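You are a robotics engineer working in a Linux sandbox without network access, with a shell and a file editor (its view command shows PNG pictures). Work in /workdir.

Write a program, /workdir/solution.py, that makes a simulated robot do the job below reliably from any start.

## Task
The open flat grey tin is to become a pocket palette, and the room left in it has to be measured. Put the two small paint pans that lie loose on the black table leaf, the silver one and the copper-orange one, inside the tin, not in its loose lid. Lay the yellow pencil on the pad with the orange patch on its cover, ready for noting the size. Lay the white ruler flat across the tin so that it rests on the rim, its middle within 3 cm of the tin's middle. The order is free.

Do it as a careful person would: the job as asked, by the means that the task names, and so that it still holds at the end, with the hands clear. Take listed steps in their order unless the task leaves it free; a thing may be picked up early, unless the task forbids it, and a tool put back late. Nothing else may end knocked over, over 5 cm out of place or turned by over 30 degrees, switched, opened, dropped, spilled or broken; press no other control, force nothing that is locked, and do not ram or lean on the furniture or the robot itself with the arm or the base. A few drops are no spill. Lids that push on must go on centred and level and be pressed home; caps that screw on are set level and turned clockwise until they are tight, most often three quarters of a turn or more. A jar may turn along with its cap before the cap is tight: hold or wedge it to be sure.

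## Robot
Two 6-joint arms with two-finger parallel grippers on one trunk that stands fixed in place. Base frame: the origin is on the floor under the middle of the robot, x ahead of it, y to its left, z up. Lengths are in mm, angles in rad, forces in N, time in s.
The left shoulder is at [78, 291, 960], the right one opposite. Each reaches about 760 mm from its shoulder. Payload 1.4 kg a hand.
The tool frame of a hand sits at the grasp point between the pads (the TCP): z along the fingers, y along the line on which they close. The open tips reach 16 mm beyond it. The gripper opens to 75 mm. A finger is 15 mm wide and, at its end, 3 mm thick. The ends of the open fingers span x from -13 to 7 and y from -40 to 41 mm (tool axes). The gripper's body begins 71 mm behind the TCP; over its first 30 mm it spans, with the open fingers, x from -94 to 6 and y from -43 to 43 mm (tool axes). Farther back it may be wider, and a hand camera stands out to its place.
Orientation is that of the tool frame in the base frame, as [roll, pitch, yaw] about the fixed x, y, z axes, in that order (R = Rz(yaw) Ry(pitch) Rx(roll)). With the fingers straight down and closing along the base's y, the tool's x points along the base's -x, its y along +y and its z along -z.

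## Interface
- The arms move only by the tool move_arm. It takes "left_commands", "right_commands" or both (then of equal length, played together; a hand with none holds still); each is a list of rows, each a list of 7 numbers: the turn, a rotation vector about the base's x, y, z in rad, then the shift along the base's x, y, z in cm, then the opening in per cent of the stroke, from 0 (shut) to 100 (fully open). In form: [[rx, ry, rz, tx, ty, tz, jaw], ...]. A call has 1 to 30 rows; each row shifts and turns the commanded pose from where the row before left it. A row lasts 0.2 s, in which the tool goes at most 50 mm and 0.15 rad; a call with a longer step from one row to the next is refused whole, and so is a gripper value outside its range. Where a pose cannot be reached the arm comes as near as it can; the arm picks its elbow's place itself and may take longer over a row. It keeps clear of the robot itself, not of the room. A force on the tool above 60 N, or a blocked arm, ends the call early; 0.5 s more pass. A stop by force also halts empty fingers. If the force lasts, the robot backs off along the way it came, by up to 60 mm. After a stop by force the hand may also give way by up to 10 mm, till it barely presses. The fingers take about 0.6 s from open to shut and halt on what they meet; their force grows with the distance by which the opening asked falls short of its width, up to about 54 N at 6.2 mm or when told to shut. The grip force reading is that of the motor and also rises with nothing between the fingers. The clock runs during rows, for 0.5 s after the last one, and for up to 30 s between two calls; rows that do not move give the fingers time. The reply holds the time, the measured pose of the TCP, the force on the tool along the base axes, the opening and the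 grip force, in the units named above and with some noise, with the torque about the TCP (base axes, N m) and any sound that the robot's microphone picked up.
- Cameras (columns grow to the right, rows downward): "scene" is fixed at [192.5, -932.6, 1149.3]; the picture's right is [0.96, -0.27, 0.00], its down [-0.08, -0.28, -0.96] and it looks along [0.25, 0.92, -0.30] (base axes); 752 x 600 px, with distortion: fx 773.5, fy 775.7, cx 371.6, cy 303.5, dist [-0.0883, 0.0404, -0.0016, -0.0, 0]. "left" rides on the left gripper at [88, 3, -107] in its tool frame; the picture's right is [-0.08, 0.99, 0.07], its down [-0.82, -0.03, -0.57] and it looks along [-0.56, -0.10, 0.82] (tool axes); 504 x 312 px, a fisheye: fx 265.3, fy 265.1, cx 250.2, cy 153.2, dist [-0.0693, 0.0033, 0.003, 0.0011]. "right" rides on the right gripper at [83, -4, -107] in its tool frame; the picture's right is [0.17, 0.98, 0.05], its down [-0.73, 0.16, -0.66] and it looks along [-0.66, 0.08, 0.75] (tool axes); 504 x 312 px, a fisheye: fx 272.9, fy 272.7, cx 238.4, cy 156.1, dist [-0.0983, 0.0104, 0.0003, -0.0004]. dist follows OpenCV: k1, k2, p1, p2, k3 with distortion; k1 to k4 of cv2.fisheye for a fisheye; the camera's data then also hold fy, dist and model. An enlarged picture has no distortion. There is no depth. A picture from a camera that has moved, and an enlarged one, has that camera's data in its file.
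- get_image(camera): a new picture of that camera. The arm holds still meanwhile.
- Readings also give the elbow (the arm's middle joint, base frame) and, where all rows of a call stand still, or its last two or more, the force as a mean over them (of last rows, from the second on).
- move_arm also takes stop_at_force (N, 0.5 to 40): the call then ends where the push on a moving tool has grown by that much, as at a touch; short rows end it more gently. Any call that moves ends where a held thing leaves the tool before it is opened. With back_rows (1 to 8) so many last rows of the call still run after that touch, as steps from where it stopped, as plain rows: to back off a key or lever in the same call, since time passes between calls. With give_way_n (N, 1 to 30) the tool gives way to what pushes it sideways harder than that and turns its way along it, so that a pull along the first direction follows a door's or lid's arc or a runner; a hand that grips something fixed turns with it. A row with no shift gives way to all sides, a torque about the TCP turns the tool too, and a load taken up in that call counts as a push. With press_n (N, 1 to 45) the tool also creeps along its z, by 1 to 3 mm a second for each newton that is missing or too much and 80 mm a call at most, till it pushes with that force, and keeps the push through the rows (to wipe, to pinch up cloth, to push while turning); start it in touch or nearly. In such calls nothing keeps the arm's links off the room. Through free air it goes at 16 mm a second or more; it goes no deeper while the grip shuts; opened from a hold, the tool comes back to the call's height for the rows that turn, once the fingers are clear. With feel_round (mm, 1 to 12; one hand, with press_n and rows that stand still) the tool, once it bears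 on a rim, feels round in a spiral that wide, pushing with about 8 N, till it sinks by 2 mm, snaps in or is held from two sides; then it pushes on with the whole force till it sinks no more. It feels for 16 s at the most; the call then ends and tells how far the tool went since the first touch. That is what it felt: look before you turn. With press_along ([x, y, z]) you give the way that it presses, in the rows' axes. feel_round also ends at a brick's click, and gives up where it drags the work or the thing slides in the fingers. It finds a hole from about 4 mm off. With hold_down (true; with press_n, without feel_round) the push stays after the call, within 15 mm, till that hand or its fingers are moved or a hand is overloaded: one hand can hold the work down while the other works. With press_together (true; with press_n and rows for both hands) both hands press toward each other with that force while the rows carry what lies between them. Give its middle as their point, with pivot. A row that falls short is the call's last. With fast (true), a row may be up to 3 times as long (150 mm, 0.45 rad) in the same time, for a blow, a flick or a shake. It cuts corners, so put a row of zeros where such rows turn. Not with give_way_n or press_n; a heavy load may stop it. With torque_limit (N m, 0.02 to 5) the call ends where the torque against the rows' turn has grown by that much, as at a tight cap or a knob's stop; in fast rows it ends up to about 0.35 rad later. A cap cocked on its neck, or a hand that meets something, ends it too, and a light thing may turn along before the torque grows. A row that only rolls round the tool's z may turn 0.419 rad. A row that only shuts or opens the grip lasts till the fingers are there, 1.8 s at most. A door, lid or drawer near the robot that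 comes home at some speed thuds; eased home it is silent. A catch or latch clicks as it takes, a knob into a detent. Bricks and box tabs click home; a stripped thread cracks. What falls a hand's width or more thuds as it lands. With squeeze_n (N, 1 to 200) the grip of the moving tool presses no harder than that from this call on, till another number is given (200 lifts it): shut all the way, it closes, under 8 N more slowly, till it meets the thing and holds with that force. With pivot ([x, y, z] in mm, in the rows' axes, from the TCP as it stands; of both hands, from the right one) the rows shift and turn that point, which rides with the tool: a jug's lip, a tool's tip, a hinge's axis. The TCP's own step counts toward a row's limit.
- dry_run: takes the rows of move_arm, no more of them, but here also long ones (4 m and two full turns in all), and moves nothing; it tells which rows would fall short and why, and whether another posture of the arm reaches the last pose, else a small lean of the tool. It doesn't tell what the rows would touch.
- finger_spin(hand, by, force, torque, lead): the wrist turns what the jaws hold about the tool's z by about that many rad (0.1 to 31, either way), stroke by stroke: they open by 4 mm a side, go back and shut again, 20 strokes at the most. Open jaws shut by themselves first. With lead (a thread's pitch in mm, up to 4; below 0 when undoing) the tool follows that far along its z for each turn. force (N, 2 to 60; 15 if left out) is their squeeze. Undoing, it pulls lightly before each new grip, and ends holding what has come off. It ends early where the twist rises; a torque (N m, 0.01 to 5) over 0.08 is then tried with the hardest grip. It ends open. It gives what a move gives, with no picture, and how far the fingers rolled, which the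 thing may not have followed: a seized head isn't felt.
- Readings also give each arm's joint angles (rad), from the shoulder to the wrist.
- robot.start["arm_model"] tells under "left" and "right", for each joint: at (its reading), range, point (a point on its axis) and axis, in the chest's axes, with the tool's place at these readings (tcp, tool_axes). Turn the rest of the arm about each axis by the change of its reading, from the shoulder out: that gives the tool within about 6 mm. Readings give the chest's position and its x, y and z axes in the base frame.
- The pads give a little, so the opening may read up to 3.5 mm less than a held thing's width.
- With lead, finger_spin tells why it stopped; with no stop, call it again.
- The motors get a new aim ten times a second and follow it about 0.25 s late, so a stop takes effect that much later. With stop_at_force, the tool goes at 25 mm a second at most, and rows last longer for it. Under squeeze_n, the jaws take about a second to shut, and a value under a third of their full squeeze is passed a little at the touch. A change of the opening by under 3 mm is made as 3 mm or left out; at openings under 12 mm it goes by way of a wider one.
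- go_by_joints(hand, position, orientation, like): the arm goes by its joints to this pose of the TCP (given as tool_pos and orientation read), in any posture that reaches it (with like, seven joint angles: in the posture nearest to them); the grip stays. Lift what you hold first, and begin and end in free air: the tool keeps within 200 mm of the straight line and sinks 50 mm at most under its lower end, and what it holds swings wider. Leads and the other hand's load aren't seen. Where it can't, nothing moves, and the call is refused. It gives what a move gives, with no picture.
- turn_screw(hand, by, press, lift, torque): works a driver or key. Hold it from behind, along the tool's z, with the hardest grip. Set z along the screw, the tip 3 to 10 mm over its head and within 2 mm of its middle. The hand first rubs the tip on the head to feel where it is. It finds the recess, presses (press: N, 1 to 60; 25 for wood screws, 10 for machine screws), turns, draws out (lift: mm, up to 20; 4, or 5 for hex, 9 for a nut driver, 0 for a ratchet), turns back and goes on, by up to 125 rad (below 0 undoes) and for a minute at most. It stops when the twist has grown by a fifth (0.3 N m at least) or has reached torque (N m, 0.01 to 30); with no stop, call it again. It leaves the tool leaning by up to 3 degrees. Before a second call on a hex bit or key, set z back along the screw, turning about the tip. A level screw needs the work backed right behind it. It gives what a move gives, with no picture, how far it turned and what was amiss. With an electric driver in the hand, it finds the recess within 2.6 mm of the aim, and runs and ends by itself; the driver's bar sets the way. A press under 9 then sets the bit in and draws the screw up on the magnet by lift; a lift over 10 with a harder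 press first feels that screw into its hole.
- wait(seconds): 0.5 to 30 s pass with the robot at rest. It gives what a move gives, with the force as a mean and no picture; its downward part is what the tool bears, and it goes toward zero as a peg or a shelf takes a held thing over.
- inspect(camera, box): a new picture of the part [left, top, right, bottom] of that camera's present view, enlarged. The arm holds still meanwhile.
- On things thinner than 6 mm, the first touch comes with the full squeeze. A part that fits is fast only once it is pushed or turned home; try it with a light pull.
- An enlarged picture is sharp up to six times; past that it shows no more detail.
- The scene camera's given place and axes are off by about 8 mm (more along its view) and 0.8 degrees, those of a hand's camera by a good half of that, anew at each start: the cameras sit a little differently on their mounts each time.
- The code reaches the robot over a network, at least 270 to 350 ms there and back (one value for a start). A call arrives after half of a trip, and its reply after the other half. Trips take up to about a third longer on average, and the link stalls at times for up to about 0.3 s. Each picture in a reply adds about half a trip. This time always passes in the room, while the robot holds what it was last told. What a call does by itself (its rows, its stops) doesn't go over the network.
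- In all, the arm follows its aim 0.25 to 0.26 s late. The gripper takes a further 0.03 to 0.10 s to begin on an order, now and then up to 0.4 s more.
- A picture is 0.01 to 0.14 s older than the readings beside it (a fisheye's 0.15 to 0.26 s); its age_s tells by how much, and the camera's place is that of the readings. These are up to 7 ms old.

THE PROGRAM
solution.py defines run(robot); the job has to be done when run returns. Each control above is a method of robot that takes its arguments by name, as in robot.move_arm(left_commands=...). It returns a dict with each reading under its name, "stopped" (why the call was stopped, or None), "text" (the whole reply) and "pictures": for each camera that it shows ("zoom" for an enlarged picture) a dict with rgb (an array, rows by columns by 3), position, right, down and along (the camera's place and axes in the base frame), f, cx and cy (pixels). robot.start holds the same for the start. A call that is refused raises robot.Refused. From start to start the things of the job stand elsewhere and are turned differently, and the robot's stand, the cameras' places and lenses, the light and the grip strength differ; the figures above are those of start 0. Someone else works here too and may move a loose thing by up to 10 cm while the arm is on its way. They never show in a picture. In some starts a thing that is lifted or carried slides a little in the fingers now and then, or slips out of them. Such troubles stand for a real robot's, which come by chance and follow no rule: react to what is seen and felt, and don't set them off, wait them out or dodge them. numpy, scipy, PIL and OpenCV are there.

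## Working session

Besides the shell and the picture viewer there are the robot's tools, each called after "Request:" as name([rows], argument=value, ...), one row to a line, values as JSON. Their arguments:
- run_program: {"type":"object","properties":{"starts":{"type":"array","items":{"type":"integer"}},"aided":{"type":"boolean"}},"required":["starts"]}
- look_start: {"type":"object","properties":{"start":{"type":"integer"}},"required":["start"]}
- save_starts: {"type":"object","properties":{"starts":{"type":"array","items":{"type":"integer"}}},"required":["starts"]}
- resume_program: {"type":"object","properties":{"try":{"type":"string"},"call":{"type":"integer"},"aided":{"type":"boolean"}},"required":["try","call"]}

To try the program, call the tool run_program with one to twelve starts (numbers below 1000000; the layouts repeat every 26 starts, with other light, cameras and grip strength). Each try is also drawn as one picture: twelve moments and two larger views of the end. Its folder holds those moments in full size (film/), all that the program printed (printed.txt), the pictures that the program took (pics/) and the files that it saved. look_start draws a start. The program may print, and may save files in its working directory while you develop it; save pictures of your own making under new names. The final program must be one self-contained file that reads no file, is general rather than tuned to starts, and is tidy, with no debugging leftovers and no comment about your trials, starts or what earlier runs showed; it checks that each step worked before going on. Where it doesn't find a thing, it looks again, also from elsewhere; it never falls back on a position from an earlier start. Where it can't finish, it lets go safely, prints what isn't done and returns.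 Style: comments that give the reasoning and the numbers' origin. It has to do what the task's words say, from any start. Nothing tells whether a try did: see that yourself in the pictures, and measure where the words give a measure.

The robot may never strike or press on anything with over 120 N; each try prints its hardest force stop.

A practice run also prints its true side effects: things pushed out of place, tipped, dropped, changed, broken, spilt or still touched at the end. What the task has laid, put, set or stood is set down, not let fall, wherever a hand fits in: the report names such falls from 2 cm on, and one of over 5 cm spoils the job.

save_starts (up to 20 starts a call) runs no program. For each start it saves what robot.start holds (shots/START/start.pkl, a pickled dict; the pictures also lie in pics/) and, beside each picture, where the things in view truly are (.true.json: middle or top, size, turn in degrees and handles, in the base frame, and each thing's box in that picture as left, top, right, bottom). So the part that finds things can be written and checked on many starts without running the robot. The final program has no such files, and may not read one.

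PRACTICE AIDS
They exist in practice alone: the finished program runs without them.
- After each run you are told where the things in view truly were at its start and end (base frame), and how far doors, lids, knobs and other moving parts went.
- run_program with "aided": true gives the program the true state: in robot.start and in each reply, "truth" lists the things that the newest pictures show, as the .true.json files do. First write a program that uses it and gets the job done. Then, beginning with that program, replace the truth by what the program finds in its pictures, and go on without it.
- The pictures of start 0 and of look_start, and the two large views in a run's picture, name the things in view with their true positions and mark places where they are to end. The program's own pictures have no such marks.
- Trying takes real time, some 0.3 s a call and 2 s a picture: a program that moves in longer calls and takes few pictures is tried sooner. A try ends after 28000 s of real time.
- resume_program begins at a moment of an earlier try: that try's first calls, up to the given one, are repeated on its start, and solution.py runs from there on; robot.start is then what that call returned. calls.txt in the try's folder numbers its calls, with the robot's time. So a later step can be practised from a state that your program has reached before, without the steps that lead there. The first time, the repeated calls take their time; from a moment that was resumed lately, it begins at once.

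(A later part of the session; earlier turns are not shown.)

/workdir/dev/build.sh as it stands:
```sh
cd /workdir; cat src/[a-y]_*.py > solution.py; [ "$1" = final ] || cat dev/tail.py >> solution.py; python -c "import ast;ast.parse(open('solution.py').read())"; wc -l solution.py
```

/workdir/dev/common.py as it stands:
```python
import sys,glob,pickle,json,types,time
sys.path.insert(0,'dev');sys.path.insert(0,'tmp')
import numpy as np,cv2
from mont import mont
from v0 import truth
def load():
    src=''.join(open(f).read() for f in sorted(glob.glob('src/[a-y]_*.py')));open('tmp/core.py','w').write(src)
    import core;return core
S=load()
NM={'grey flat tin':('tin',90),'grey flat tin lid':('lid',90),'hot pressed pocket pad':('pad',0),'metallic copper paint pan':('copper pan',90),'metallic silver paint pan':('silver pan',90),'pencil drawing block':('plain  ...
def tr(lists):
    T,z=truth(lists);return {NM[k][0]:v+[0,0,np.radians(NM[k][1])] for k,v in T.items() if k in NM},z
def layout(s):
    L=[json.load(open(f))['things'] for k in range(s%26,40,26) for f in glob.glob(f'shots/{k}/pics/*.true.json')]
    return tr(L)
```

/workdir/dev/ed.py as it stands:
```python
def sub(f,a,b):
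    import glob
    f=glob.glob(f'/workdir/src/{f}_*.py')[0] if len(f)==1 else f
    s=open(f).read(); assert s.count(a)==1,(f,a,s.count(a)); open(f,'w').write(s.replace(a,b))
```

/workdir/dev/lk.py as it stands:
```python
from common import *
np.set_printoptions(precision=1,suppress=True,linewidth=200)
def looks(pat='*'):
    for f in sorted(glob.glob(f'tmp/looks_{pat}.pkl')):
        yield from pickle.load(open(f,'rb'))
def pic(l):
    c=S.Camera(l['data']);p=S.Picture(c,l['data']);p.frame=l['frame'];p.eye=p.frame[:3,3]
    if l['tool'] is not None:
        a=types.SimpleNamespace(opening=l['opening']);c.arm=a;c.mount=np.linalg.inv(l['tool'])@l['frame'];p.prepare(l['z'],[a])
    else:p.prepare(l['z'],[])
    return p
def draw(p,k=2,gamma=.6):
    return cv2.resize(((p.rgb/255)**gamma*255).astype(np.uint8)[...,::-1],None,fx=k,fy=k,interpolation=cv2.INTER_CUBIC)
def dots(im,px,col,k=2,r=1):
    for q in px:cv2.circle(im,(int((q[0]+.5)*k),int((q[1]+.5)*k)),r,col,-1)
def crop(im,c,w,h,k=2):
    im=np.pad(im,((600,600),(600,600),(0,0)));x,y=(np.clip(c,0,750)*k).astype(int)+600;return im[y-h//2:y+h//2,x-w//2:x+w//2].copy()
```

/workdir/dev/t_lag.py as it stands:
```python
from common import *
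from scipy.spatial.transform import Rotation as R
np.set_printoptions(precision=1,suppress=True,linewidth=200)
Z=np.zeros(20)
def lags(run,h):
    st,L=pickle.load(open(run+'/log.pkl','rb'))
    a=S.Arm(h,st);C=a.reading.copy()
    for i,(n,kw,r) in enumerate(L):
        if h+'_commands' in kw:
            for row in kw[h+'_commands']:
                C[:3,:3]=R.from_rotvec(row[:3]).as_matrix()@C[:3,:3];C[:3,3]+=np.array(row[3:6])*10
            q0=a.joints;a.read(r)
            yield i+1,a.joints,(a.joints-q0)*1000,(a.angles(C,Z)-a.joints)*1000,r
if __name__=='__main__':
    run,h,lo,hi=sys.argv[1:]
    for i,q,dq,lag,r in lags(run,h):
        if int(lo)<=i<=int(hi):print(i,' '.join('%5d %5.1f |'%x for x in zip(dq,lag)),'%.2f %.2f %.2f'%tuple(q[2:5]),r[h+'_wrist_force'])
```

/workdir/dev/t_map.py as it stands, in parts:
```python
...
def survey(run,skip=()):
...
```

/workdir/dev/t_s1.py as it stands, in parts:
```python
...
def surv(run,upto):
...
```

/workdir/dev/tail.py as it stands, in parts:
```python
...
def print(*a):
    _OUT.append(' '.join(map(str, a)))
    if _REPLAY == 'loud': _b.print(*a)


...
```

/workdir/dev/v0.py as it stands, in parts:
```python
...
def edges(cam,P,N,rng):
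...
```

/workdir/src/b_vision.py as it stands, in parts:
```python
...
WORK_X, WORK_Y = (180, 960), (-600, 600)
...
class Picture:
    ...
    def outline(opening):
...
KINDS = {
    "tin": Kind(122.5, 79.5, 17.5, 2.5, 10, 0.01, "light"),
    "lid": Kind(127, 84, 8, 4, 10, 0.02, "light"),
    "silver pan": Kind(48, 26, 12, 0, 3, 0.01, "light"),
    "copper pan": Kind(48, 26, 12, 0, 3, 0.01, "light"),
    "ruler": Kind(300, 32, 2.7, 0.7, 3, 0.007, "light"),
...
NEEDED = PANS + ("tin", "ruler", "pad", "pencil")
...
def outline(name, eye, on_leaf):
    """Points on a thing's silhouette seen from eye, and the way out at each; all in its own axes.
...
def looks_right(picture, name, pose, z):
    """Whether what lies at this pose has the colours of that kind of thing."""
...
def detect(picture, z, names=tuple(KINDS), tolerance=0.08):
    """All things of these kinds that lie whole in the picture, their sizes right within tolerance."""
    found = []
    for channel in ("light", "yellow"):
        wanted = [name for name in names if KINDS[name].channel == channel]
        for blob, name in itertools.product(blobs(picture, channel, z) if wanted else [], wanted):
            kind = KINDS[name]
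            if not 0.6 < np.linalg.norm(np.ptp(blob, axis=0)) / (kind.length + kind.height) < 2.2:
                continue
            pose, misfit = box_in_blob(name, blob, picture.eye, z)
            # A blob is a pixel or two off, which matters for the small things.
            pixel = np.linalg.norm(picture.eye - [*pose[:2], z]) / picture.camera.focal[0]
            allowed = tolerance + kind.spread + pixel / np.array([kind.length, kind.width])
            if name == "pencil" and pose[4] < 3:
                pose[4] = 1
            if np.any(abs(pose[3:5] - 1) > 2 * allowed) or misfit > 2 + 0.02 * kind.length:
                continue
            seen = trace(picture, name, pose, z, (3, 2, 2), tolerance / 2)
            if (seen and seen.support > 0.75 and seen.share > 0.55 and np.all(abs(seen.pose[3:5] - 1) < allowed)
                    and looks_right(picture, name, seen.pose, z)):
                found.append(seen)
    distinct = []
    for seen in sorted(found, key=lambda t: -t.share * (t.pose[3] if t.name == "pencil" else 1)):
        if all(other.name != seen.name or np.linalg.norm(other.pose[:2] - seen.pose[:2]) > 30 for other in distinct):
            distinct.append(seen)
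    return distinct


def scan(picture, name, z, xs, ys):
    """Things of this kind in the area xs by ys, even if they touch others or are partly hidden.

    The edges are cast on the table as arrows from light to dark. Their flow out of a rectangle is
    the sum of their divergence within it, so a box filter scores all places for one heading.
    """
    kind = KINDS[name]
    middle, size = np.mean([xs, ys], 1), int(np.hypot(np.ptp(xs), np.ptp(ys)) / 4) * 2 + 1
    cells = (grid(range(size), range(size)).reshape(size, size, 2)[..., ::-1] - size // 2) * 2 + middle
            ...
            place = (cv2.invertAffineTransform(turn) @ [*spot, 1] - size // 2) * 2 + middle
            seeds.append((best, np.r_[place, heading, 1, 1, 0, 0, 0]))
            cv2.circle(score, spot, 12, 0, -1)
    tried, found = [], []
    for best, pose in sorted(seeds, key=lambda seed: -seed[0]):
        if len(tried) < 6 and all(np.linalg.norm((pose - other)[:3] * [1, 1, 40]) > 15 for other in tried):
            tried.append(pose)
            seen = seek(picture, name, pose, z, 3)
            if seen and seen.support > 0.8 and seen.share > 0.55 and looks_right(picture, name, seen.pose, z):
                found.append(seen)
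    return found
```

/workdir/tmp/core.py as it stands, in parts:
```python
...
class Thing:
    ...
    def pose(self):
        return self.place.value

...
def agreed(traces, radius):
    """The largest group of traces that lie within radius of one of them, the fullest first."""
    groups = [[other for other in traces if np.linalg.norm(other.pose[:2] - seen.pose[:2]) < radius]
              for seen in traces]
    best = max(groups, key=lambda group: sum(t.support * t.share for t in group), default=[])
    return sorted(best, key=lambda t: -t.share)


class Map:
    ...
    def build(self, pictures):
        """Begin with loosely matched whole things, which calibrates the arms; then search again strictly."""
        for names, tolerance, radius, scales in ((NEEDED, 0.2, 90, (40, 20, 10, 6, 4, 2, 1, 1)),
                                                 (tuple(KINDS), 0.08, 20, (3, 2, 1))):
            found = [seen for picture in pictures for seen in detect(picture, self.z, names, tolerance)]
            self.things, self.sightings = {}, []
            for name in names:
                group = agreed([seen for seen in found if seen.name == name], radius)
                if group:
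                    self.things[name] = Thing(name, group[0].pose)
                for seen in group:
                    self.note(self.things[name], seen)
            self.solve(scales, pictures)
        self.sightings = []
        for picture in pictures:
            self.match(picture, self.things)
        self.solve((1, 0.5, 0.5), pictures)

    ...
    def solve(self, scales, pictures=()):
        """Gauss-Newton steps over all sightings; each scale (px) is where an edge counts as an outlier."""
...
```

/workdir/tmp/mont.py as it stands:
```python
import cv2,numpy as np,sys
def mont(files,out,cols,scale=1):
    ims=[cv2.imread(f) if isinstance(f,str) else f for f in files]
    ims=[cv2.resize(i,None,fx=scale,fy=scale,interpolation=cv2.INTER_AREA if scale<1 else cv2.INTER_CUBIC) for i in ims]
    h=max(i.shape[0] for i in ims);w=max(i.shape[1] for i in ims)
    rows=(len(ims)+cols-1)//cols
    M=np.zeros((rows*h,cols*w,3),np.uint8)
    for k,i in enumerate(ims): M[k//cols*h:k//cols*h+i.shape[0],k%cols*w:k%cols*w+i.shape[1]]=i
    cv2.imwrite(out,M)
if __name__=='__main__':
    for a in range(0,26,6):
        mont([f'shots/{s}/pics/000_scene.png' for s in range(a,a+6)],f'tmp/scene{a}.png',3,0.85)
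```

```bash
cd /workdir && python - <<'EOF'
import sys;sys.path.insert(0,'dev')
from ed import sub
sub('b','''            if seen and seen.support > 0.8 and seen.share > 0.55 and looks_right(picture, name, seen.pose, z):
''','''            if seen and seen.support > 0.8 and closed(seen) and looks_right(picture, name, seen.pose, z):
''')
sub('b','''def scan(''','''def closed(seen):
    """Whether half of each side was found; else a stretch of the ruler could pass for a pan."""
    whole, outward = outline(seen.name, np.array([0, 0, 1.0]), True)
    if seen.name == "pencil":
        return seen.share > 0.9
    found = (abs(whole[:, None, :2] - seen.points[:, :2]).max(2) < 0.01).any(1)
    return all(found[(outward == way).all(1)].mean() >= 0.5 for way in np.unique(outward, axis=0))


def scan(''')
EOF
cat > dev/mksv.py <<'EOF'
from lk import *
from t_s1 import surv
import t_map
for s in (1,2,3,4,6,9,10,14):
    pickle.dump((s,)+surv(f'runs/007_start{s}',9),open(f'tmp/sv{s:02d}.pkl','wb'))
for r in sorted(glob.glob('runs/005_*')):
    T,z,arms,cams,M,P=t_map.survey(r);pickle.dump((int(r[-2:]),M,P),open(f'tmp/sv{r[-2:]}.pkl','wb'))
EOF
python dev/mksv.py; du -sh tmp
cat > dev/t_scan.py <<'EOF'
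from lk import *
ims=[]
for f in sorted(glob.glob('tmp/sv*.pkl'))[int(sys.argv[1])::2]:
    s,M,P=pickle.load(open(f,'rb'))
    T,z=layout(s);off=M.things['pad'].pose[:2]-T['pad'][:2];out=[]
    for n in S.NEEDED:
        t0=time.time();ok=0;bad=0;d=0
        for i,p in enumerate(P):
            F=S.scan(p,n,M.z,S.WORK_X,S.WORK_Y);e=[np.linalg.norm(t.pose[:2]-off-T[n][:2]) for t in F]
            ok+=any(x<25 for x in e);d+=len(S.detect(p,M.z,[n]))
            for t,x in zip(F,e):
                if x>=25:
                    bad+=1;im=draw(p);dots(im,t.edges,(0,255,0));im=crop(im,t.edges.mean(0),200,160);cv2.putText(im,n,(2,12),0,.45,(0,255,255));ims.append(im)
        out.append('%s %d/%d%s'%(n[:3],ok,d,' BAD%d'%bad if bad else ''))
    print(s,*out,sep=' | ',flush=True)
mont(ims[:48],'tmp/h%s.png'%sys.argv[1],8,1)
EOF
export OMP_NUM_THREADS=1 OPENBLAS_NUM_THREADS=1; python dev/t_scan.py 0 > tmp/p1.txt & python dev/t_scan.py 1 > tmp/p2.txt; wait; cat tmp/p1.txt tmp/p2.txt
```

```text
1.3G	tmp
1 | sil 5/5 BAD1 | cop 6/5 | tin 3/0 | rul 2/4 | pad 5/5 | pen 5/5
3 | sil 6/6 BAD2 | cop 5/5 | tin 5/2 | rul 3/3 | pad 2/2 | pen 4/4
6 | sil 6/6 | cop 4/5 | tin 4/3 | rul 2/3 | pad 5/5 | pen 3/3
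10 | sil 4/4 | cop 4/5 | tin 2/2 | rul 0/2 | pad 2/2 | pen 3/4
52 | sil 5/5 | cop 5/3 | tin 4/2 | rul 2/2 | pad 4/3 | pen 4/6 BAD1
55 | sil 5/6 | cop 4/4 BAD1 | tin 3/2 | rul 3/4 | pad 2/2 | pen 2/2
58 | sil 6/6 BAD1 | cop 4/5 | tin 4/3 | rul 2/2 | pad 5/4 | pen 2/4
66 | sil 4/4 BAD3 | cop 5/4 | tin 1/2 | rul 1/2 | pad 4/4 | pen 4/4
72 | sil 5/3 | cop 2/3 | tin 5/3 | rul 3/4 | pad 4/3 | pen 5/6
74 | sil 5/5 | cop 5/4 | tin 5/4 | rul 2/4 | pad 5/5 | pen 3/4
2 | sil 6/5 BAD1 | cop 4/4 | tin 3/1 | rul 1/1 | pad 2/3 | pen 3/3
4 | sil 5/4 | cop 3/4 | tin 5/3 | rul 2/4 | pad 5/3 | pen 3/4
9 | sil 6/4 BAD3 | cop 6/6 | tin 5/2 | rul 2/3 | pad 4/4 | pen 3/3
14 | sil 5/6 BAD4 | cop 6/6 | tin 3/1 | rul 1/2 | pad 5/5 | pen 5/5
54 | sil 6/5 | cop 5/4 | tin 2/1 | rul 1/1 | pad 2/2 | pen 2/3
57 | sil 4/4 | cop 4/5 | tin 5/5 | rul 2/2 | pad 4/4 | pen 2/4
62 | sil 5/5 BAD1 | cop 6/6 | tin 2/1 | rul 0/1 | pad 3/3 | pen 3/3
68 | sil 5/6 | cop 4/5 | tin 5/5 | rul 2/1 | pad 4/4 | pen 3/4
73 | sil 5/5 BAD3 | cop 5/6 | tin 4/3 | rul 2/3 | pad 3/3 | pen 3/3
75 | sil 5/3 | cop 5/5 | tin 4/2 | rul 3/4 | pad 4/4 | pen 4/4
```

```bash
cd /workdir && python -c "
import sys;sys.path.insert(0,'tmp')
from mont import mont
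mont(['tmp/h0.png','tmp/h1.png'],'tmp/h.png',1,1)"
```

```text
(no output)
```

View /workdir/tmp/h.png

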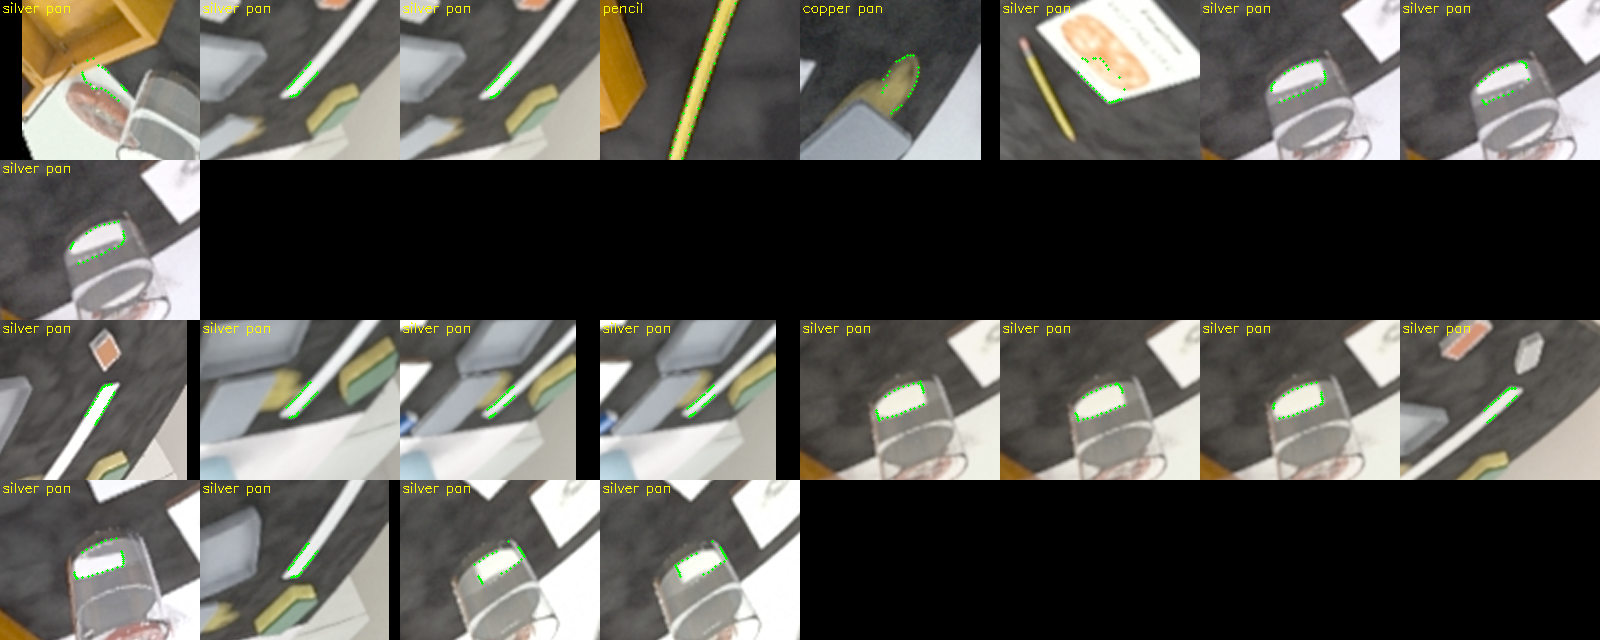

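```bash
cd /workdir && python - <<'EOF'
import sys;sys.path.insert(0,'dev')
from ed import sub
sub('b','''                found.append(seen)
    distinct = []
    for seen in sorted(found, key=lambda t: -t.share * (t.pose[3] if t.name == "pencil" else 1)):
        if all(other.name != seen.name or np.linalg.norm(other.pose[:2] - seen.pose[:2]) > 30 for other in distinct):
            distinct.append(seen)
    return distinct
''','''                found.append(seen)
    return distinct(found)


def distinct(traces):
    """The fullest of the traces at each place."""
    kept = []
    for seen in sorted(traces, key=lambda t: -t.share * (t.pose[3] if t.name == "pencil" else 1)):
        if all(other.name != seen.name or np.linalg.norm(other.pose[:2] - seen.pose[:2]) > 30 for other in kept):
            kept.append(seen)
    return kept
''')
sub('b','''                found.append(seen)
    return found
''','''                found.append(seen)
    return distinct(found)
''')
sub('c','''                group = agreed([seen for seen in found if seen.name == name], radius)
''','''                group = agreed([seen for seen in found if seen.name == name], radius)
                if strict and name in NEEDED and len(group) < 2:
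                    scanned = [seen for picture in pictures for seen in scan(picture, name, self.z, WORK_X, WORK_Y)]
                    group = max(group, agreed(scanned, radius), key=len)
''')
sub('c','''        for names, tolerance, radius, scales in ((NEEDED, 0.2, 90, (40, 20, 10, 6, 4, 2, 1, 1)),
                                                 (tuple(KINDS), 0.08, 20, (3, 2, 1))):
''','''        for strict in (False, True):
            names, tolerance, radius = (KINDS, 0.08, 20) if strict else (NEEDED, 0.2, 90)
''')
sub('c','''            self.solve(scales, pictures)
''','''            self.solve((3, 2, 1) if strict else (40, 20, 10, 6, 4, 2, 1, 1), pictures)
''')
EOF
sh dev/build.sh
```

```text
1425 solution.py
```

Request:
run_program(starts=[1,2,3,4,6,9], aided=true)

```text
start 1: the program ran to its end; ended at 238 s after 111 calls; force stops 0; side effects: none; picture: runs/009_start1/film.png
truly, at the start (base frame, mm): metallic silver paint pan middle [498.0, 36.0, 791.0], turned 166.0 degrees; grey flat tin top [559.0, 205.0, 788.0], turned -72.0 degrees; metallic copper paint pan middle [453.0, 173.0, 791.0], turned -142.0 degrees; pencil middle [530.0, -295.0, 789.0], turned -31.0 degrees; hot pressed pocket pad middle [570.0, -127.0, 791.0]; white ruler middle [511.0, 285.0, 787.0], turned 9.0 degrees; grey flat tin middle [559.0, 205.0, 794.0], turned -72.0 degrees
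truly, at the end (base frame, mm): metallic silver paint pan middle [539.0, 194.0, 795.0], turned -163.0 degrees; grey flat tin top [564.0, 204.0, 788.0], turned -72.0 degrees; metallic copper paint pan middle [583.0, 211.0, 795.0], turned -72.0 degrees; pencil middle [561.0, -124.0, 799.0], turned -91.0 degrees; hot pressed pocket pad middle [570.0, -127.0, 791.0]; white ruler middle [562.0, 205.0, 804.0], turned -62.0 degrees; grey flat tin middle [564.0, 204.0, 794.0], turned -72.0 degrees
truly, parts that move: lid stay turns from 0 (shut) to 145 (open) degrees: 145 at the start, 145 to 145 on the way, 145 at the end; lid stay turns from 0 (shut) to 145 (open) degrees: 145 at the start, 145 to 145 on the way, 145 at the end; lid stay turns from 0 (shut) to 145 (open) degrees: 145 at the start, 145 to 145 on the way, 145 at the end
NOT DONE [] | calls 111 cpu 21

start 2: the program ran to its end; ended at 324 s after 140 calls; force stops 0; side effects: none; picture: runs/009_start2/film.png
truly, at the start (base frame, mm): metallic silver paint pan middle [520.0, -4.0, 787.0], turned -126.0 degrees; grey flat tin top [638.0, 136.0, 784.0], turned -89.0 degrees; metallic copper paint pan middle [554.0, 280.0, 787.0], turned -38.0 degrees; pencil middle [678.0, -210.0, 785.0], turned 31.0 degrees; hot pressed pocket pad middle [649.0, -48.0, 787.0]; white ruler middle [768.0, 333.0, 783.0], turned -2.0 degrees; grey flat tin middle [638.0, 136.0, 790.0], turned -89.0 degrees
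truly, at the end (base frame, mm): metallic silver paint pan middle [613.0, 136.0, 791.0], turned -89.0 degrees; grey flat tin top [639.0, 136.0, 784.0], turned -89.0 degrees; metallic copper paint pan middle [668.0, 134.0, 791.0], turned -90.0 degrees; pencil middle [630.0, -49.0, 796.0], turned 16.0 degrees; hot pressed pocket pad middle [649.0, -48.0, 787.0]; white ruler middle [638.0, 136.0, 800.0], turned -69.0 degrees; grey flat tin middle [639.0, 136.0, 790.0], turned -89.0 degrees
truly, parts that move: snap hook gate turns from 0 (shut) to 28 (open) degrees: -0 at the start, -0 to -0 on the way, -0 at the end; lid stay turns from 0 (shut) to 145 (open) degrees: 145 at the start, 145 to 145 on the way, 145 at the end; lid stay turns from 0 (shut) to 145 (open) degrees: 145 at the start, 145 to 145 on the way, 145 at the end; lid stay turns from 0 (shut) to 145 (open) degrees: 145 at the start, 145 to 145 on the way, 145 at the end; mister pump button slides from 0 (shut) to 6 (open) mm: -0 at the start, -0 to -0 on the way, -0 at the end
SETBACK the pencil did not show where expected | SETBACK the pencil is nowhere to be seen | NOT DONE ['pencil'] | calls 140 cpu 33

start 3: the program ran to its end; ended at 628 s after 251 calls; force stops 0; side effects: pan silver tipped; ruler lies in pencil tin, not on its rim; picture: runs/009_start3/film.png
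truly, at the start (base frame, mm): metallic silver paint pan middle [562.0, -42.0, 791.0], turned -7.0 degrees; grey flat tin top [649.0, 19.0, 788.0], turned -4.0 degrees; metallic copper paint pan middle [530.0, 131.0, 791.0], turned 3.0 degrees; pencil middle [669.0, -302.0, 788.0], turned 70.0 degrees; hot pressed pocket pad middle [677.0, -129.0, 791.0]; white ruler middle [563.0, 228.0, 786.0], turned 6.0 degrees; grey flat tin middle [649.0, 19.0, 793.0], turned -4.0 degrees
truly, at the end (base frame, mm): metallic silver paint pan middle [556.0, -50.0, 798.0], turned 9.0 degrees; grey flat tin top [606.0, 5.0, 788.0], turned 5.0 degrees; metallic copper paint pan middle [530.0, 131.0, 791.0], turned 3.0 degrees; pencil middle [748.0, -295.0, 788.0], turned 17.0 degrees; hot pressed pocket pad middle [677.0, -129.0, 791.0]; white ruler middle [563.0, 228.0, 786.0], turned 6.0 degrees; grey flat tin middle [606.0, 5.0, 793.0], turned 5.0 degrees
truly, parts that move: lid stay turns from 0 (shut) to 145 (open) degrees: 145 at the start, 145 to 145 on the way, 145 at the end; lid stay turns from 0 (shut) to 145 (open) degrees: 145 at the start, 145 to 145 on the way, 145 at the end; first elastic loop slides from 0 (shut) to 5 (open) mm: -0 at the start, -0 to -0 on the way, -0 at the end; second elastic loop slides from 0 (shut) to 5 (open) mm: -0 at the start, -0 to -0 on the way, -0 at the end; lid stay turns from 0 (shut) to 145 (open) degrees: 145 at the start, 145 to 145 on the way, 145 at the end; third elastic loop slides from 0 (shut) to 5 (open) mm: -0 at the start, -0 to -0 on the way, -0 at the end; fourth elastic loop slides from 0 (shut) to 5 (open) mm: -0 at the start, -0 to -0 on the way, -0 at the end; lower elastic cord slides from 0 (shut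) to 3 (open) mm: -0 at the start, -0 to -0 on the way, -0 at the end
 expected | SETBACK the tin did not show where expected | SETBACK the tin did not show where expected | SETBACK the tin is nowhere to be seen | SETBACK the pad did not show where expected | SETBACK the pencil did not show where expected | SETBACK the pad did not show where expected | SETBACK the tin is nowhere to be seen | NOT DONE ['silver pan', 'copper pan', 'pencil', 'ruler'] | calls 251 cpu 33

start 4: the program ran to its end; ended at 282 s after 123 calls; force stops 0; side effects: none; picture: runs/009_start4/film.png
truly, at the start (base frame, mm): metallic silver paint pan middle [344.0, -194.0, 777.0], turned 124.0 degrees; grey flat tin top [488.0, 13.0, 774.0], turned -98.0 degrees; metallic copper paint pan middle [395.0, -82.0, 777.0], turned -107.0 degrees; pencil middle [419.0, -424.0, 775.0], turned -75.0 degrees; hot pressed pocket pad middle [507.0, -228.0, 777.0]; white ruler middle [465.0, 147.0, 773.0], turned 1.0 degrees; grey flat tin middle [488.0, 13.0, 780.0], turned -98.0 degrees; water glass middle [654.0, -326.0, 817.0], turned -131.0 degrees; pencil drawing block middle [649.0, -134.0, 775.0], turned -90.0 degrees
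truly, at the end (base frame, mm): metallic silver paint pan middle [467.0, 17.0, 781.0], turned 173.0 degrees; grey flat tin top [488.0, 13.0, 774.0], turned -98.0 degrees; metallic copper paint pan middle [513.0, 9.0, 781.0], turned -172.0 degrees; pencil middle [502.0, -232.0, 786.0], turned 49.0 degrees; hot pressed pocket pad middle [507.0, -228.0, 777.0]; white ruler middle [488.0, 13.0, 790.0], turned 73.0 degrees; grey flat tin middle [488.0, 13.0, 780.0], turned -98.0 degrees; water glass middle [654.0, -326.0, 817.0], turned -131.0 degrees; wooden sketch box middle [674.0, -492.0, 795.0], turned -94.0 degrees; sponge middle [683.0, 286.0, 786.0]
truly, parts that move: lid stay turns from 0 (shut) to 145 (open) degrees: 145 at the start, 145 to 145 on the way, 145 at the end; lid stay turns from 0 (shut) to 145 (open) degrees: 145 at the start, 145 to 145 on the way, 145 at the end; lid stay turns from 0 (shut) to 145 (open) degrees: 145 at the start, 145 to 145 on the way, 145 at the end; second elastic loop slides from 0 (shut) to 5 (open) mm: -0 at the start, -0 to -0 on the way, -0 at the end; first elastic loop slides from 0 (shut) to 5 (open) mm: -0 at the start, -0 to -0 on the way, -0 at the end; third elastic loop slides from 0 (shut) to 5 (open) mm: -0 at the start, -0 to -0 on the way, -0 at the end
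SETBACK the copper pan did not show where expected | NOT DONE [] | calls 123 cpu 23

start 6: the program ran to its end; ended at 255 s after 115 calls; force stops 0; side effects: none; picture: runs/009_start6/film.png
truly, at the start (base frame, mm): metallic silver paint pan middle [515.0, 10.0, 788.0], turned 61.0 degrees; grey flat tin top [648.0, 38.0, 785.0], turned -78.0 degrees; metallic copper paint pan middle [515.0, 150.0, 788.0], turned -34.0 degrees; pencil middle [584.0, -313.0, 786.0], turned -18.0 degrees; hot pressed pocket pad middle [519.0, -156.0, 788.0]; white ruler middle [678.0, 303.0, 784.0], turned -14.0 degrees; grey flat tin middle [648.0, 38.0, 791.0], turned -78.0 degrees
truly, at the end (base frame, mm): metallic silver paint pan middle [623.0, 34.0, 792.0], turned 27.0 degrees; grey flat tin top [649.0, 37.0, 785.0], turned -78.0 degrees; metallic copper paint pan middle [673.0, 44.0, 792.0], turned -108.0 degrees; pencil middle [516.0, -150.0, 797.0], turned -46.0 degrees; hot pressed pocket pad middle [519.0, -156.0, 788.0]; white ruler middle [649.0, 37.0, 801.0], turned -38.0 degrees; grey flat tin middle [649.0, 37.0, 791.0], turned -78.0 degrees
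truly, parts that move: lid stay turns from 0 (shut) to 145 (open) degrees: 145 at the start, 145 to 145 on the way, 145 at the end; lid stay turns from 0 (shut) to 145 (open) degrees: 145 at the start, 145 to 145 on the way, 145 at the end; first elastic loop slides from 0 (shut) to 5 (open) mm: -0 at the start, -0 to -0 on the way, -0 at the end; lid stay turns from 0 (shut) to 145 (open) degrees: 145 at the start, 145 to 145 on the way, 145 at the end
SETBACK the silver pan did not show where expected | NOT DONE [] | calls 115 cpu 27

start 9: the program ran to its end; ended at 353 s after 158 calls; force stops 0; side effects: none; picture: runs/009_start9/film.png
truly, at the start (base frame, mm): metallic silver paint pan middle [373.0, -5.0, 785.0], turned 42.0 degrees; grey flat tin top [579.0, 177.0, 782.0], turned 12.0 degrees; metallic copper paint pan middle [430.0, 255.0, 785.0], turned -130.0 degrees; pencil middle [527.0, -263.0, 782.0], turned -148.0 degrees; hot pressed pocket pad middle [523.0, -62.0, 785.0]; white ruler middle [593.0, 368.0, 780.0], turned -12.0 degrees; grey flat tin middle [579.0, 177.0, 787.0], turned 12.0 degrees; sponge middle [646.0, 436.0, 794.0]; grey flat tin lid middle [711.0, 220.0, 783.0], turned -84.0 degrees; pencil drawing block middle [693.0, 13.0, 783.0], turned -83.0 degrees
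truly, at the end (base frame, mm): metallic silver paint pan middle [580.0, 198.0, 789.0], turned 102.0 degrees; grey flat tin top [580.0, 177.0, 782.0], turned 12.0 degrees; metallic copper paint pan middle [586.0, 151.0, 789.0], turned -78.0 degrees; pencil middle [529.0, -61.0, 794.0], turned -177.0 degrees; hot pressed pocket pad middle [523.0, -62.0, 785.0]; white ruler middle [578.0, 175.0, 797.0], turned -28.0 degrees; grey flat tin middle [580.0, 177.0, 787.0], turned 12.0 degrees; sponge middle [646.0, 436.0, 794.0]
truly, parts that move: lid stay turns from 0 (shut) to 145 (open) degrees: 145 at the start, 145 to 145 on the way, 145 at the end; black pastel case hasp turns from 0 (shut) to 120 (open) degrees: -0 at the start, -0 to -0 on the way, -0 at the end; pine paint case hasp turns from 0 (shut) to 120 (open) degrees: -0 at the start, -0 to -0 on the way, -0 at the end; lid stay turns from 0 (shut) to 145 (open) degrees: 145 at the start, 145 to 145 on the way, 145 at the end; lid stay turns from 0 (shut) to 145 (open) degrees: 145 at the start, 145 to 145 on the way, 145 at the end; mister pump button slides from 0 (shut) to 6 (open) mm: -0 at the start, -0 to -0 on the way, -0 at the end
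SETBACK the tin did not show where expected | SETBACK the pad did not show where expected | NOT DONE [] | calls 158 cpu 30
```

```bash
cd /workdir && cut -c1-190 runs/009_start1/dbg.txt | head -90
```

```text
24 map z784.6 {'tin': [569.0, 201.0, 17.0], 'lid': [777.0, 207.0, 16.0], 'silver pan': [502.0, 31.0, 76.0], 'copper pan': [459.0, 169.0, 127.0], 'ruler': [517.0, 280.0, 9.0], 'pad': [573.0, 
24 plan silver pan 2.33 left [180.    0.    0.    5.7   8.    9. ] False
27   seek silver pan 1.0 0.91
27   NUDGED silver pan [3.6 2.  0.9]
27 look left z784.9 play [ 0.1 -0.   0.5] 1 silver pan[485.9  20.5  74.6 100.4 101.4  -0.    0.    0. ]
28   settle [-0.3 -1.9  4.  -0.6  0.9 -0. ]
29   settle [ 1.6 -1.3  1.8 -0.1  0.7  0. ]
30   settle [-3.1  3.1 -4.4  0.3 -1.7 -0. ]
31   settle [ 1.7 -1.3 -0.2  0.2  0.5 -0. ]
32   settle [-1.3  1.2 -0.4 -0.1 -0.5 -0. ]
34   seek silver pan 1.0 1.0
34   NUDGED silver pan [-2.9 -2.5 -0.5]
34 look left z785.0 play [ 0.  -0.   0.1] 1 silver pan[494.1  25.6  75.2 100.1 100.2  -0.    0.    0. ]
35   settle [-1.3  2.8 -3.   0.3 -0.6 -0. ]
36   settle [-2.1  0.3 -0.6 -0.2 -1.   0. ]
37   settle [-0.2  0.1 -0.5 -0.1 -0.1  0. ]
38 gripped 25.5
39     TRUE metallic silver paint pan [498.  36. 791. 166.   0.] -> [497.  39. 815. 166.   1.]
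40 look left z785.0 play [0. 0. 0.] 0
40 place 0.44 [546.9 193.9 811.2  -1.3   0.1   0.1]
41     TRUE metallic silver paint pan [497.  39. 815. 166.   1.] -> [ 551.  207.  827. -162.    1.]
42   seek tin 0.85 0.53
42   NUDGED tin [4.2 4.5 2.3]
42 look left z785.1 play [ 0.1 -0.   0.4] 1 tin[556.4 190.6  16.1 100.  101.6  -0.    0.    0. ]
42 place 1.1 [534.4 184.5 811.2  -1.3   0.1   0.1]
43     TRUE metallic silver paint pan [ 551.  207.  827. -162.    1.] -> [ 534.  199.  812. -163.    2.]
43   settle [ 0.9 -1.6  3.  -0.5  0.6  0. ]
44     TRUE metallic silver paint pan [ 534.  199.  812. -163.    2.] -> [ 535.  196.  817. -163.    1.]
44   settle [ 0.   0.3  0.5  0.   0.1 -0. ]
45     TRUE metallic silver paint pan [ 535.  196.  817. -163.    1.] -> [ 535.  196.  802. -163.    1.]
46     TRUE metallic silver paint pan [ 535.  196.  802. -163.    1.] -> [ 534.  195.  798. -163.    1.]
46   touch [ 0.  -0.1  2.6 -0.1  0.5  0.3] -4.09
47     TRUE metallic silver paint pan [ 534.  195.  798. -163.    1.] -> [ 534.  195.  796. -163.    0.]
47   touch [0.5 0.1 0.8 0.  0.6 0.3] -1.87
48   touch [ 0.3 -0.6 -0.1 -0.   0.4  0.1] -0.91
49     TRUE metallic silver paint pan [ 534.  195.  796. -163.    0.] -> [ 536.  195.  795. -163.    0.]
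49     TRUE grey flat tin [559. 205. 794. -72.   0.] -> [561. 205. 794. -72.   0.]
49   touch [ 2.  -0.7 -0.3 -0.1  1.1 -0.2] -0.12
49 set down -0.25 25.5
50   seek tin 0.83 0.68
50 look left z784.1 play [-0.4 -1.3  0.5] 1 tin[559.9 192.8  16.4 102.5 100.   -0.    0.    0. ]
53   seek tin 0.79 0.73
53   seek silver pan 0.97 0.97
53 look left z783.9 play [ 0.3 -0.1  0.9] 2 tin[559.8 192.6  16.4 102.6 100.4  -0.    0.   -0. ] silver pan[535.9 183.9 105.4 100.6 100.6   3.5   0.   -0. ]
53 plan copper pan 1.81 left [180.   0.   0.   0.  21.   9.] False
55   seek copper pan 0.79 0.79
55 look left z785.5 play [0.4 0.9 0.2] 2 copper pan[458.7 168.5 127.3 100.7 100.8   0.   -0.   -0. ]
56   settle [ 0.6  1.6 -0.4 -0.1  0.  -0. ]
57   settle [ 0.2 -0.5  1.   0.1  0.   0. ]
58   seek copper pan 1.0 1.0
58 look left z785.6 play [-0.3 -0.4  0.3] 2 copper pan[459.  168.4 127.3 100.2 100.6   0.   -0.   -0. ]
59   settle [ 0.1  0.2 -0.3  0.3  0.1  0. ]
60 gripped 24.8
61     TRUE metallic copper paint pan [ 453.  173.  791. -142.    0.] -> [ 452.  173.  820. -142.    1.]
62 look left z785.5 play [0.3 0.1 0.1] 1
62 place 0.46 [577.5 198.3 809.    0.3  -0.    0.4]
63     TRUE metallic copper paint pan [ 452.  173.  820. -142.    1.] -> [582. 211. 827. -72.   0.]
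64   seek tin 1.0 0.56
64 look left z785.6 play [0.1 0.2 0.9] 1 tin[560.8 192.8  16.3 102.6 100.7  -0.    0.    0. ]
64 place 0.43 [577.9 197.9 809.1   0.3  -0.    0.4]
65     TRUE metallic copper paint pan [582. 211. 827. -72.   0.] -> [582. 211. 817. -72.   1.]
65   settle [-0.4 -0.   0.1 -0.2  0.1  0. ]
66     TRUE metallic copper paint pan [582. 211. 817. -72.   1.] -> [580. 212. 796. -72.   1.]
67     TRUE metallic silver paint pan [ 536.  195.  795. -163.    0.] -> [ 538.  195.  795. -163.    0.]
67     TRUE metallic copper paint pan [580. 212. 796. -72.   1.] -> [582. 211. 795. -72.   1.]
67     TRUE grey flat tin [561. 205. 794. -72.   0.] -> [563. 205. 794. -72.   0.]
67   touch [ 2.1  0.7  0.3  0.3 -0.3  0.5] -0.57
67 set down 0.28 24.8
68   seek tin 1.0 0.65
68 look left z785.4 play [ 0.3  0.  -0. ] 1 tin[560.7 193.   16.2 102.7 100.5  -0.   -0.    0. ]
71   seek tin 1.0 0.64
71   seek copper pan 1.0 1.0
71 look left z785.4 play [-0.7  1.4  1.4] 2 tin[560.9 192.7  16.2 102.4 100.6  -0.   -0.    0. ] copper pan[ 581.   198.9 -163.9  101.2  100.7    3.5    0.     0. ]
71 plan pencil 1.6 right [180.   0.   0.   0.   0.   9.] False
74   seek pencil 0.98 0.98
74 look right z785.1 play [-0.5 -1.5  0.2] 3 pencil[ 538.3 -303.5  148.4   98.6  100.     0.     0.     0. ]
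75   settle [ 0.8 -0.8 -0.3  0.8  0.2  0. ]
76   seek pencil 1.0 1.0
76 look right z785.2 play [-0.5 -0.8  0.1] 3 pencil[ 538.6 -303.6  148.5   98.9   99.8    0.     0.     0. ]
78   touch [ 0.   0.7  1.2  0.1  0.  -0.4] 0.1
79 gripped 6.3
80     TRUE pencil [ 530. -295.  789.  -31.    0.] -> [ 531. -295.  814.  -31.    0.]
81 look right z785.1 play [-0.2 -0.5  0.3] 2
81 place 1.56 [ 564.3 -135.3  814.    -1.6    0.    -0. ]
82     TRUE pencil [ 531. -295.  814.  -31.    0.] -> [ 558. -125.  821.  -91.    0.]
83   seek pad 1.0 0.72
83 look right z784.7 play [-1.1 -0.5 -0.9] 2 pad[ 574.2 -132.2  103.9  101.   101.2    0.     0.    -0. ]
83 place 1.71 [ 564.5 -135.5  813.6   -1.6    0.    -0. ]
84     TRUE pencil [ 558. -125.  821.  -91.    0.] -> [ 560. -124.  817.  -91.    1.]
84   settle [-0.7 -0.2 -1.1  0.1 -0.3 -0. ]
```

```bash
cd /workdir && grep -v -e settle runs/009_start3/dbg.txt | cut -c1-170 | head -70
```

```text
24 map z781.8 {'tin': [642.0, 17.0, 86.0], 'lid': [820.0, 177.0, 163.0], 'silver pan': [556.0, -43.0, 83.0], 'copper pan': [524.0, 129.0, 93.0], 'ruler': [557.0, 225.0, 6
24 plan silver pan 10.27 left [180.    0.   14.3   0.   42.    9. ] False
27   seek silver pan 0.71 0.71
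27 look left z781.4 play [ 0.8  0.1 -0.1] 5 silver pan[555.5 -43.2  83.2  99.6 100.3   0.   -0.   -0. ]
34   seek silver pan 0.97 0.97
34 look left z780.0 play [ 0.4 -0.4 -0.1] 1 silver pan[555.4 -43.2  83.3  99.7  99.6   0.   -0.   -0. ]
37     TRUE metallic silver paint pan [562. -42. 791.  -7.   0.] -> [562. -42. 791.   8.   0.]
37 gripped 24.8
38     TRUE metallic silver paint pan [562. -42. 791.   8.   0.] -> [559. -41. 815.   8.   1.]
39 look left z780.0 play [0. 0. 0.] 0
39 place 0.28 [636.4  38.9 802.2  -0.1  -0.    0.7]
40     TRUE metallic silver paint pan [559. -41. 815.   8.   1.] -> [652.  37. 829.  86.   1.]
41   seek tin 0.98 0.85
41 look left z780.8 play [ 0.4 -1.6  0.5] 3 tin[642.4  17.   86.  100.4 100.9   0.   -0.   -0. ]
41 place 0.32 [636.5  38.6 803.   -0.1  -0.    0.7]
42     TRUE metallic silver paint pan [652.  37. 829.  86.   1.] -> [645.  42. 803.  87.   1.]
43     TRUE metallic silver paint pan [645.  42. 803.  87.   1.] -> [656.  36. 830.  87.   3.]
44     TRUE metallic silver paint pan [656.  36. 830.  87.   3.] -> [648.  41. 815.  87.   0.]
45     TRUE metallic silver paint pan [648.  41. 815.  87.   0.] -> [655.  37. 822.  87.   2.]
46     TRUE metallic silver paint pan [655.  37. 822.  87.   2.] -> [646.  41. 806.  87.   1.]
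47     TRUE metallic silver paint pan [646.  41. 806.  87.   1.] -> [651.  39. 820.  87.   1.]
48     TRUE metallic silver paint pan [651.  39. 820.  87.   1.] -> [650.  40. 798.  87.   1.]
49     TRUE metallic silver paint pan [650.  40. 798.  87.   1.] -> [650.  40. 795.  87.   1.]
49   touch [-1.4 -0.3  0.2 -0.2  0.2  0.1] -2.66
50     TRUE metallic silver paint pan [650.  40. 795.  87.   1.] -> [652.  39. 795.  87.   1.]
50   touch [-0.3 -0.7  0.3 -0.  -0.1  0.3] 0.06
50 set down 0.3 24.8
51   seek tin 0.48 0.39
51 look left z780.8 play [0. 0. 0.] 0
SETBACK the tin did not show where expected
52     TRUE metallic silver paint pan [652.  39. 795.  87.   1.] -> [563. -40. 822.   9.   1.]
53     TRUE metallic silver paint pan [563. -40. 822.   9.   1.] -> [560. -40. 791.   8.   0.]
54   touch [-1.7  0.7  0.1 -0.1 -0.1  0. ] -0.3
55     TRUE metallic silver paint pan [560. -40. 791.   8.   0.] -> [558. -41. 791.   9.   0.]
58 look left z781.0 play [ 0.1 -1.1  0.1] 7
60 look left z782.1 play [-0.1 -1.2  0.9] 6
62 look left z782.6 play [-0.7  1.1  0. ] 6
65 look right z783.0 play [ 0.2 -0.5  0.1] 6
67 look right z783.3 play [-0.5  1.1 -0.1] 6
67 found tin [645.3  24.6   1.5   1.    1.   -0.    0.    0. ]
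67 plan silver pan 7.32 left [180.   0.   0.   0.  42.   9.] False
70   seek silver pan 1.0 1.0
70 look left z783.2 play [ 0.7  0.8 -0.5] 4 silver pan[553.3 -42.8  99.   99.9 100.7   0.   -0.   -0. ]
77   seek silver pan 1.0 1.0
77 look left z783.5 play [0.7 0.7 0.2] 3 silver pan[553.3 -42.9  99.   99.7 100.5   0.   -0.   -0. ]
79     TRUE metallic silver paint pan [558. -41. 791.   9.   0.] -> [560. -41. 791.   9.   0.]
79 gripped 24.8
80     TRUE metallic silver paint pan [560. -41. 791.   9.   0.] -> [560. -41. 818.   9.   1.]
81 look left z783.5 play [0. 0. 0.] 0
81 place 0.1 [639.1  49.7 804.8  -0.1  -0.    0.7]
82     TRUE metallic silver paint pan [560. -41. 818.   9.   1.] -> [653.  49. 830.  85.   2.]
83   seek tin 1.0 1.0
83 look left z783.7 play [-0.2  0.1  0.8] 1 tin[643.7  18.5  86.  100.  101.1   0.    0.   -0. ]
83 place 0.49 [638.   39.9 805.1  -0.1  -0.    0.7]
84     TRUE metallic silver paint pan [653.  49. 830.  85.   2.] -> [653.  45. 817.  87.   1.]
85     TRUE metallic silver paint pan [653.  45. 817.  87.   1.] -> [653.  41. 817.  86.   1.]
86     TRUE metallic silver paint pan [653.  41. 817.  86.   1.] -> [649.  43. 811.  86.   0.]
87     TRUE metallic silver paint pan [649.  43. 811.  86.   0.] -> [653.  41. 818.  87.   1.]
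88     TRUE metallic silver paint pan [653.  41. 818.  87.   1.] -> [653.  41. 820.  86.   1.]
89     TRUE metallic silver paint pan [653.  41. 820.  86.   1.] -> [651.  41. 818.  86.   1.]
90     TRUE metallic silver paint pan [651.  41. 818.  86.   1.] -> [650.  41. 795.  86.   1.]
91     TRUE metallic silver paint pan [650.  41. 795.  86.   1.] -> [652.  40. 795.  86.   1.]
91   touch [ 0.5 -1.2  0.3  0.  -0.2  0. ] 0.22
91 set down 0.28 24.8
92   seek tin 0.53 0.42
92 look left z783.9 play [-0.2 -0.3 -0.1] 2
SETBACK the tin did not show where expected
93     TRUE metallic silver paint pan [652.  40. 795.  86.   1.] -> [562. -40. 816.   9.   3.]
94     TRUE metallic silver paint pan [562. -40. 816.   9.   3.] -> [562. -42. 792.   9.   2.]
95   touch [ 2.  -1.8  4.5 -0.1  0.6  0.2] -0.23
```

```bash
cd /workdir; cat dev/t_lag3.py; grep -n "settle" runs/009_start3/dbg.txt | head -14; sed -n 1,3p runs/009_start3/calls.txt | cut -c1-300
```

```text
from t_lag import *
for run in sorted(glob.glob(sys.argv[1])):
  st,L=pickle.load(open(run+'/log.pkl','rb'))
  for h in('left','right'):
    a=S.Arm(h,st);C=a.reading.copy();s=np.zeros(6);qc=a.joints;A=[];B=[];D=np.array([3,10,6,5,5,5])/1000
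    for i,(n,kw,r) in enumerate(L):
        if h+'_commands' in kw:
            for row in kw[h+'_commands']:
                C[:3,:3]=R.from_rotvec(row[:3]).as_matrix()@C[:3,:3];C[:3,3]+=np.array(row[3:6])*10
                q=a.angles(C,Z);s=np.clip(s+(q-qc)/D,-1,1);qc=q
            a.read(r)
            if len(kw[h+'_commands'])==30:continue
            T=a.reading;T2=a.tool(a.joints+1e-5*np.eye(6),Z)
            J=np.c_[(T2[:,:3,3]-T[:3,3]),S.turn_between(T,T2)*300].T*1e5
            A.append(np.c_[J*s,J[:,1:4]]);B.append(np.r_[C[:3,3]-T[:3,3],S.turn_between(T,C)*300])
    if len(A)<12:continue
    x=np.linalg.lstsq(np.vstack(A),np.concatenate(B),rcond=None)[0];res=(np.vstack(A)@x-np.concatenate(B)).reshape(-1,6)
    print(run[-2:],h[0],len(A),x*1000,np.std(B,0),res.std(0))
5:28   settle [ 3.  -3.3  4.7 -0.1  1.   0. ]
6:29   settle [-3.3  1.4 -4.5  0.2 -0.9 -0. ]
7:30   settle [2.  0.2 1.6 0.2 1.  0. ]
8:31   settle [ 2.4 -0.9  3.2 -0.3  0.3  0. ]
9:32   settle [-5.7  2.8 -5.7 -0.  -1.9 -0. ]
12:35   settle [-4.   2.8 -4.   0.4 -0.8 -0. ]
13:36   settle [ 0.2  0.4  0.7 -0.1 -0.3  0. ]
24:42   settle [ 4.8 -3.9  7.9 -0.5 -1.   0. ]
26:43   settle [-5.4  3.2 -7.6 -0.1  1.2 -0. ]
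28:44   settle [ 2.9 -1.1  1.8  0.1 -0.5  0. ]
30:45   settle [-4.1  1.8 -2.8  0.2  0.4 -0. ]
32:46   settle [ 4.3 -1.6  6.2 -0.2 -0.4  0. ]
56:71   settle [-1.7  1.7 -0.4 -0.  -0.2 -0. ]
57:72   settle [ 2.8 -0.4  3.4  0.3  0.5  0. ]
1 4.8 s move_arm
2 6.0 s move_arm
3 6.3 s get_image
```

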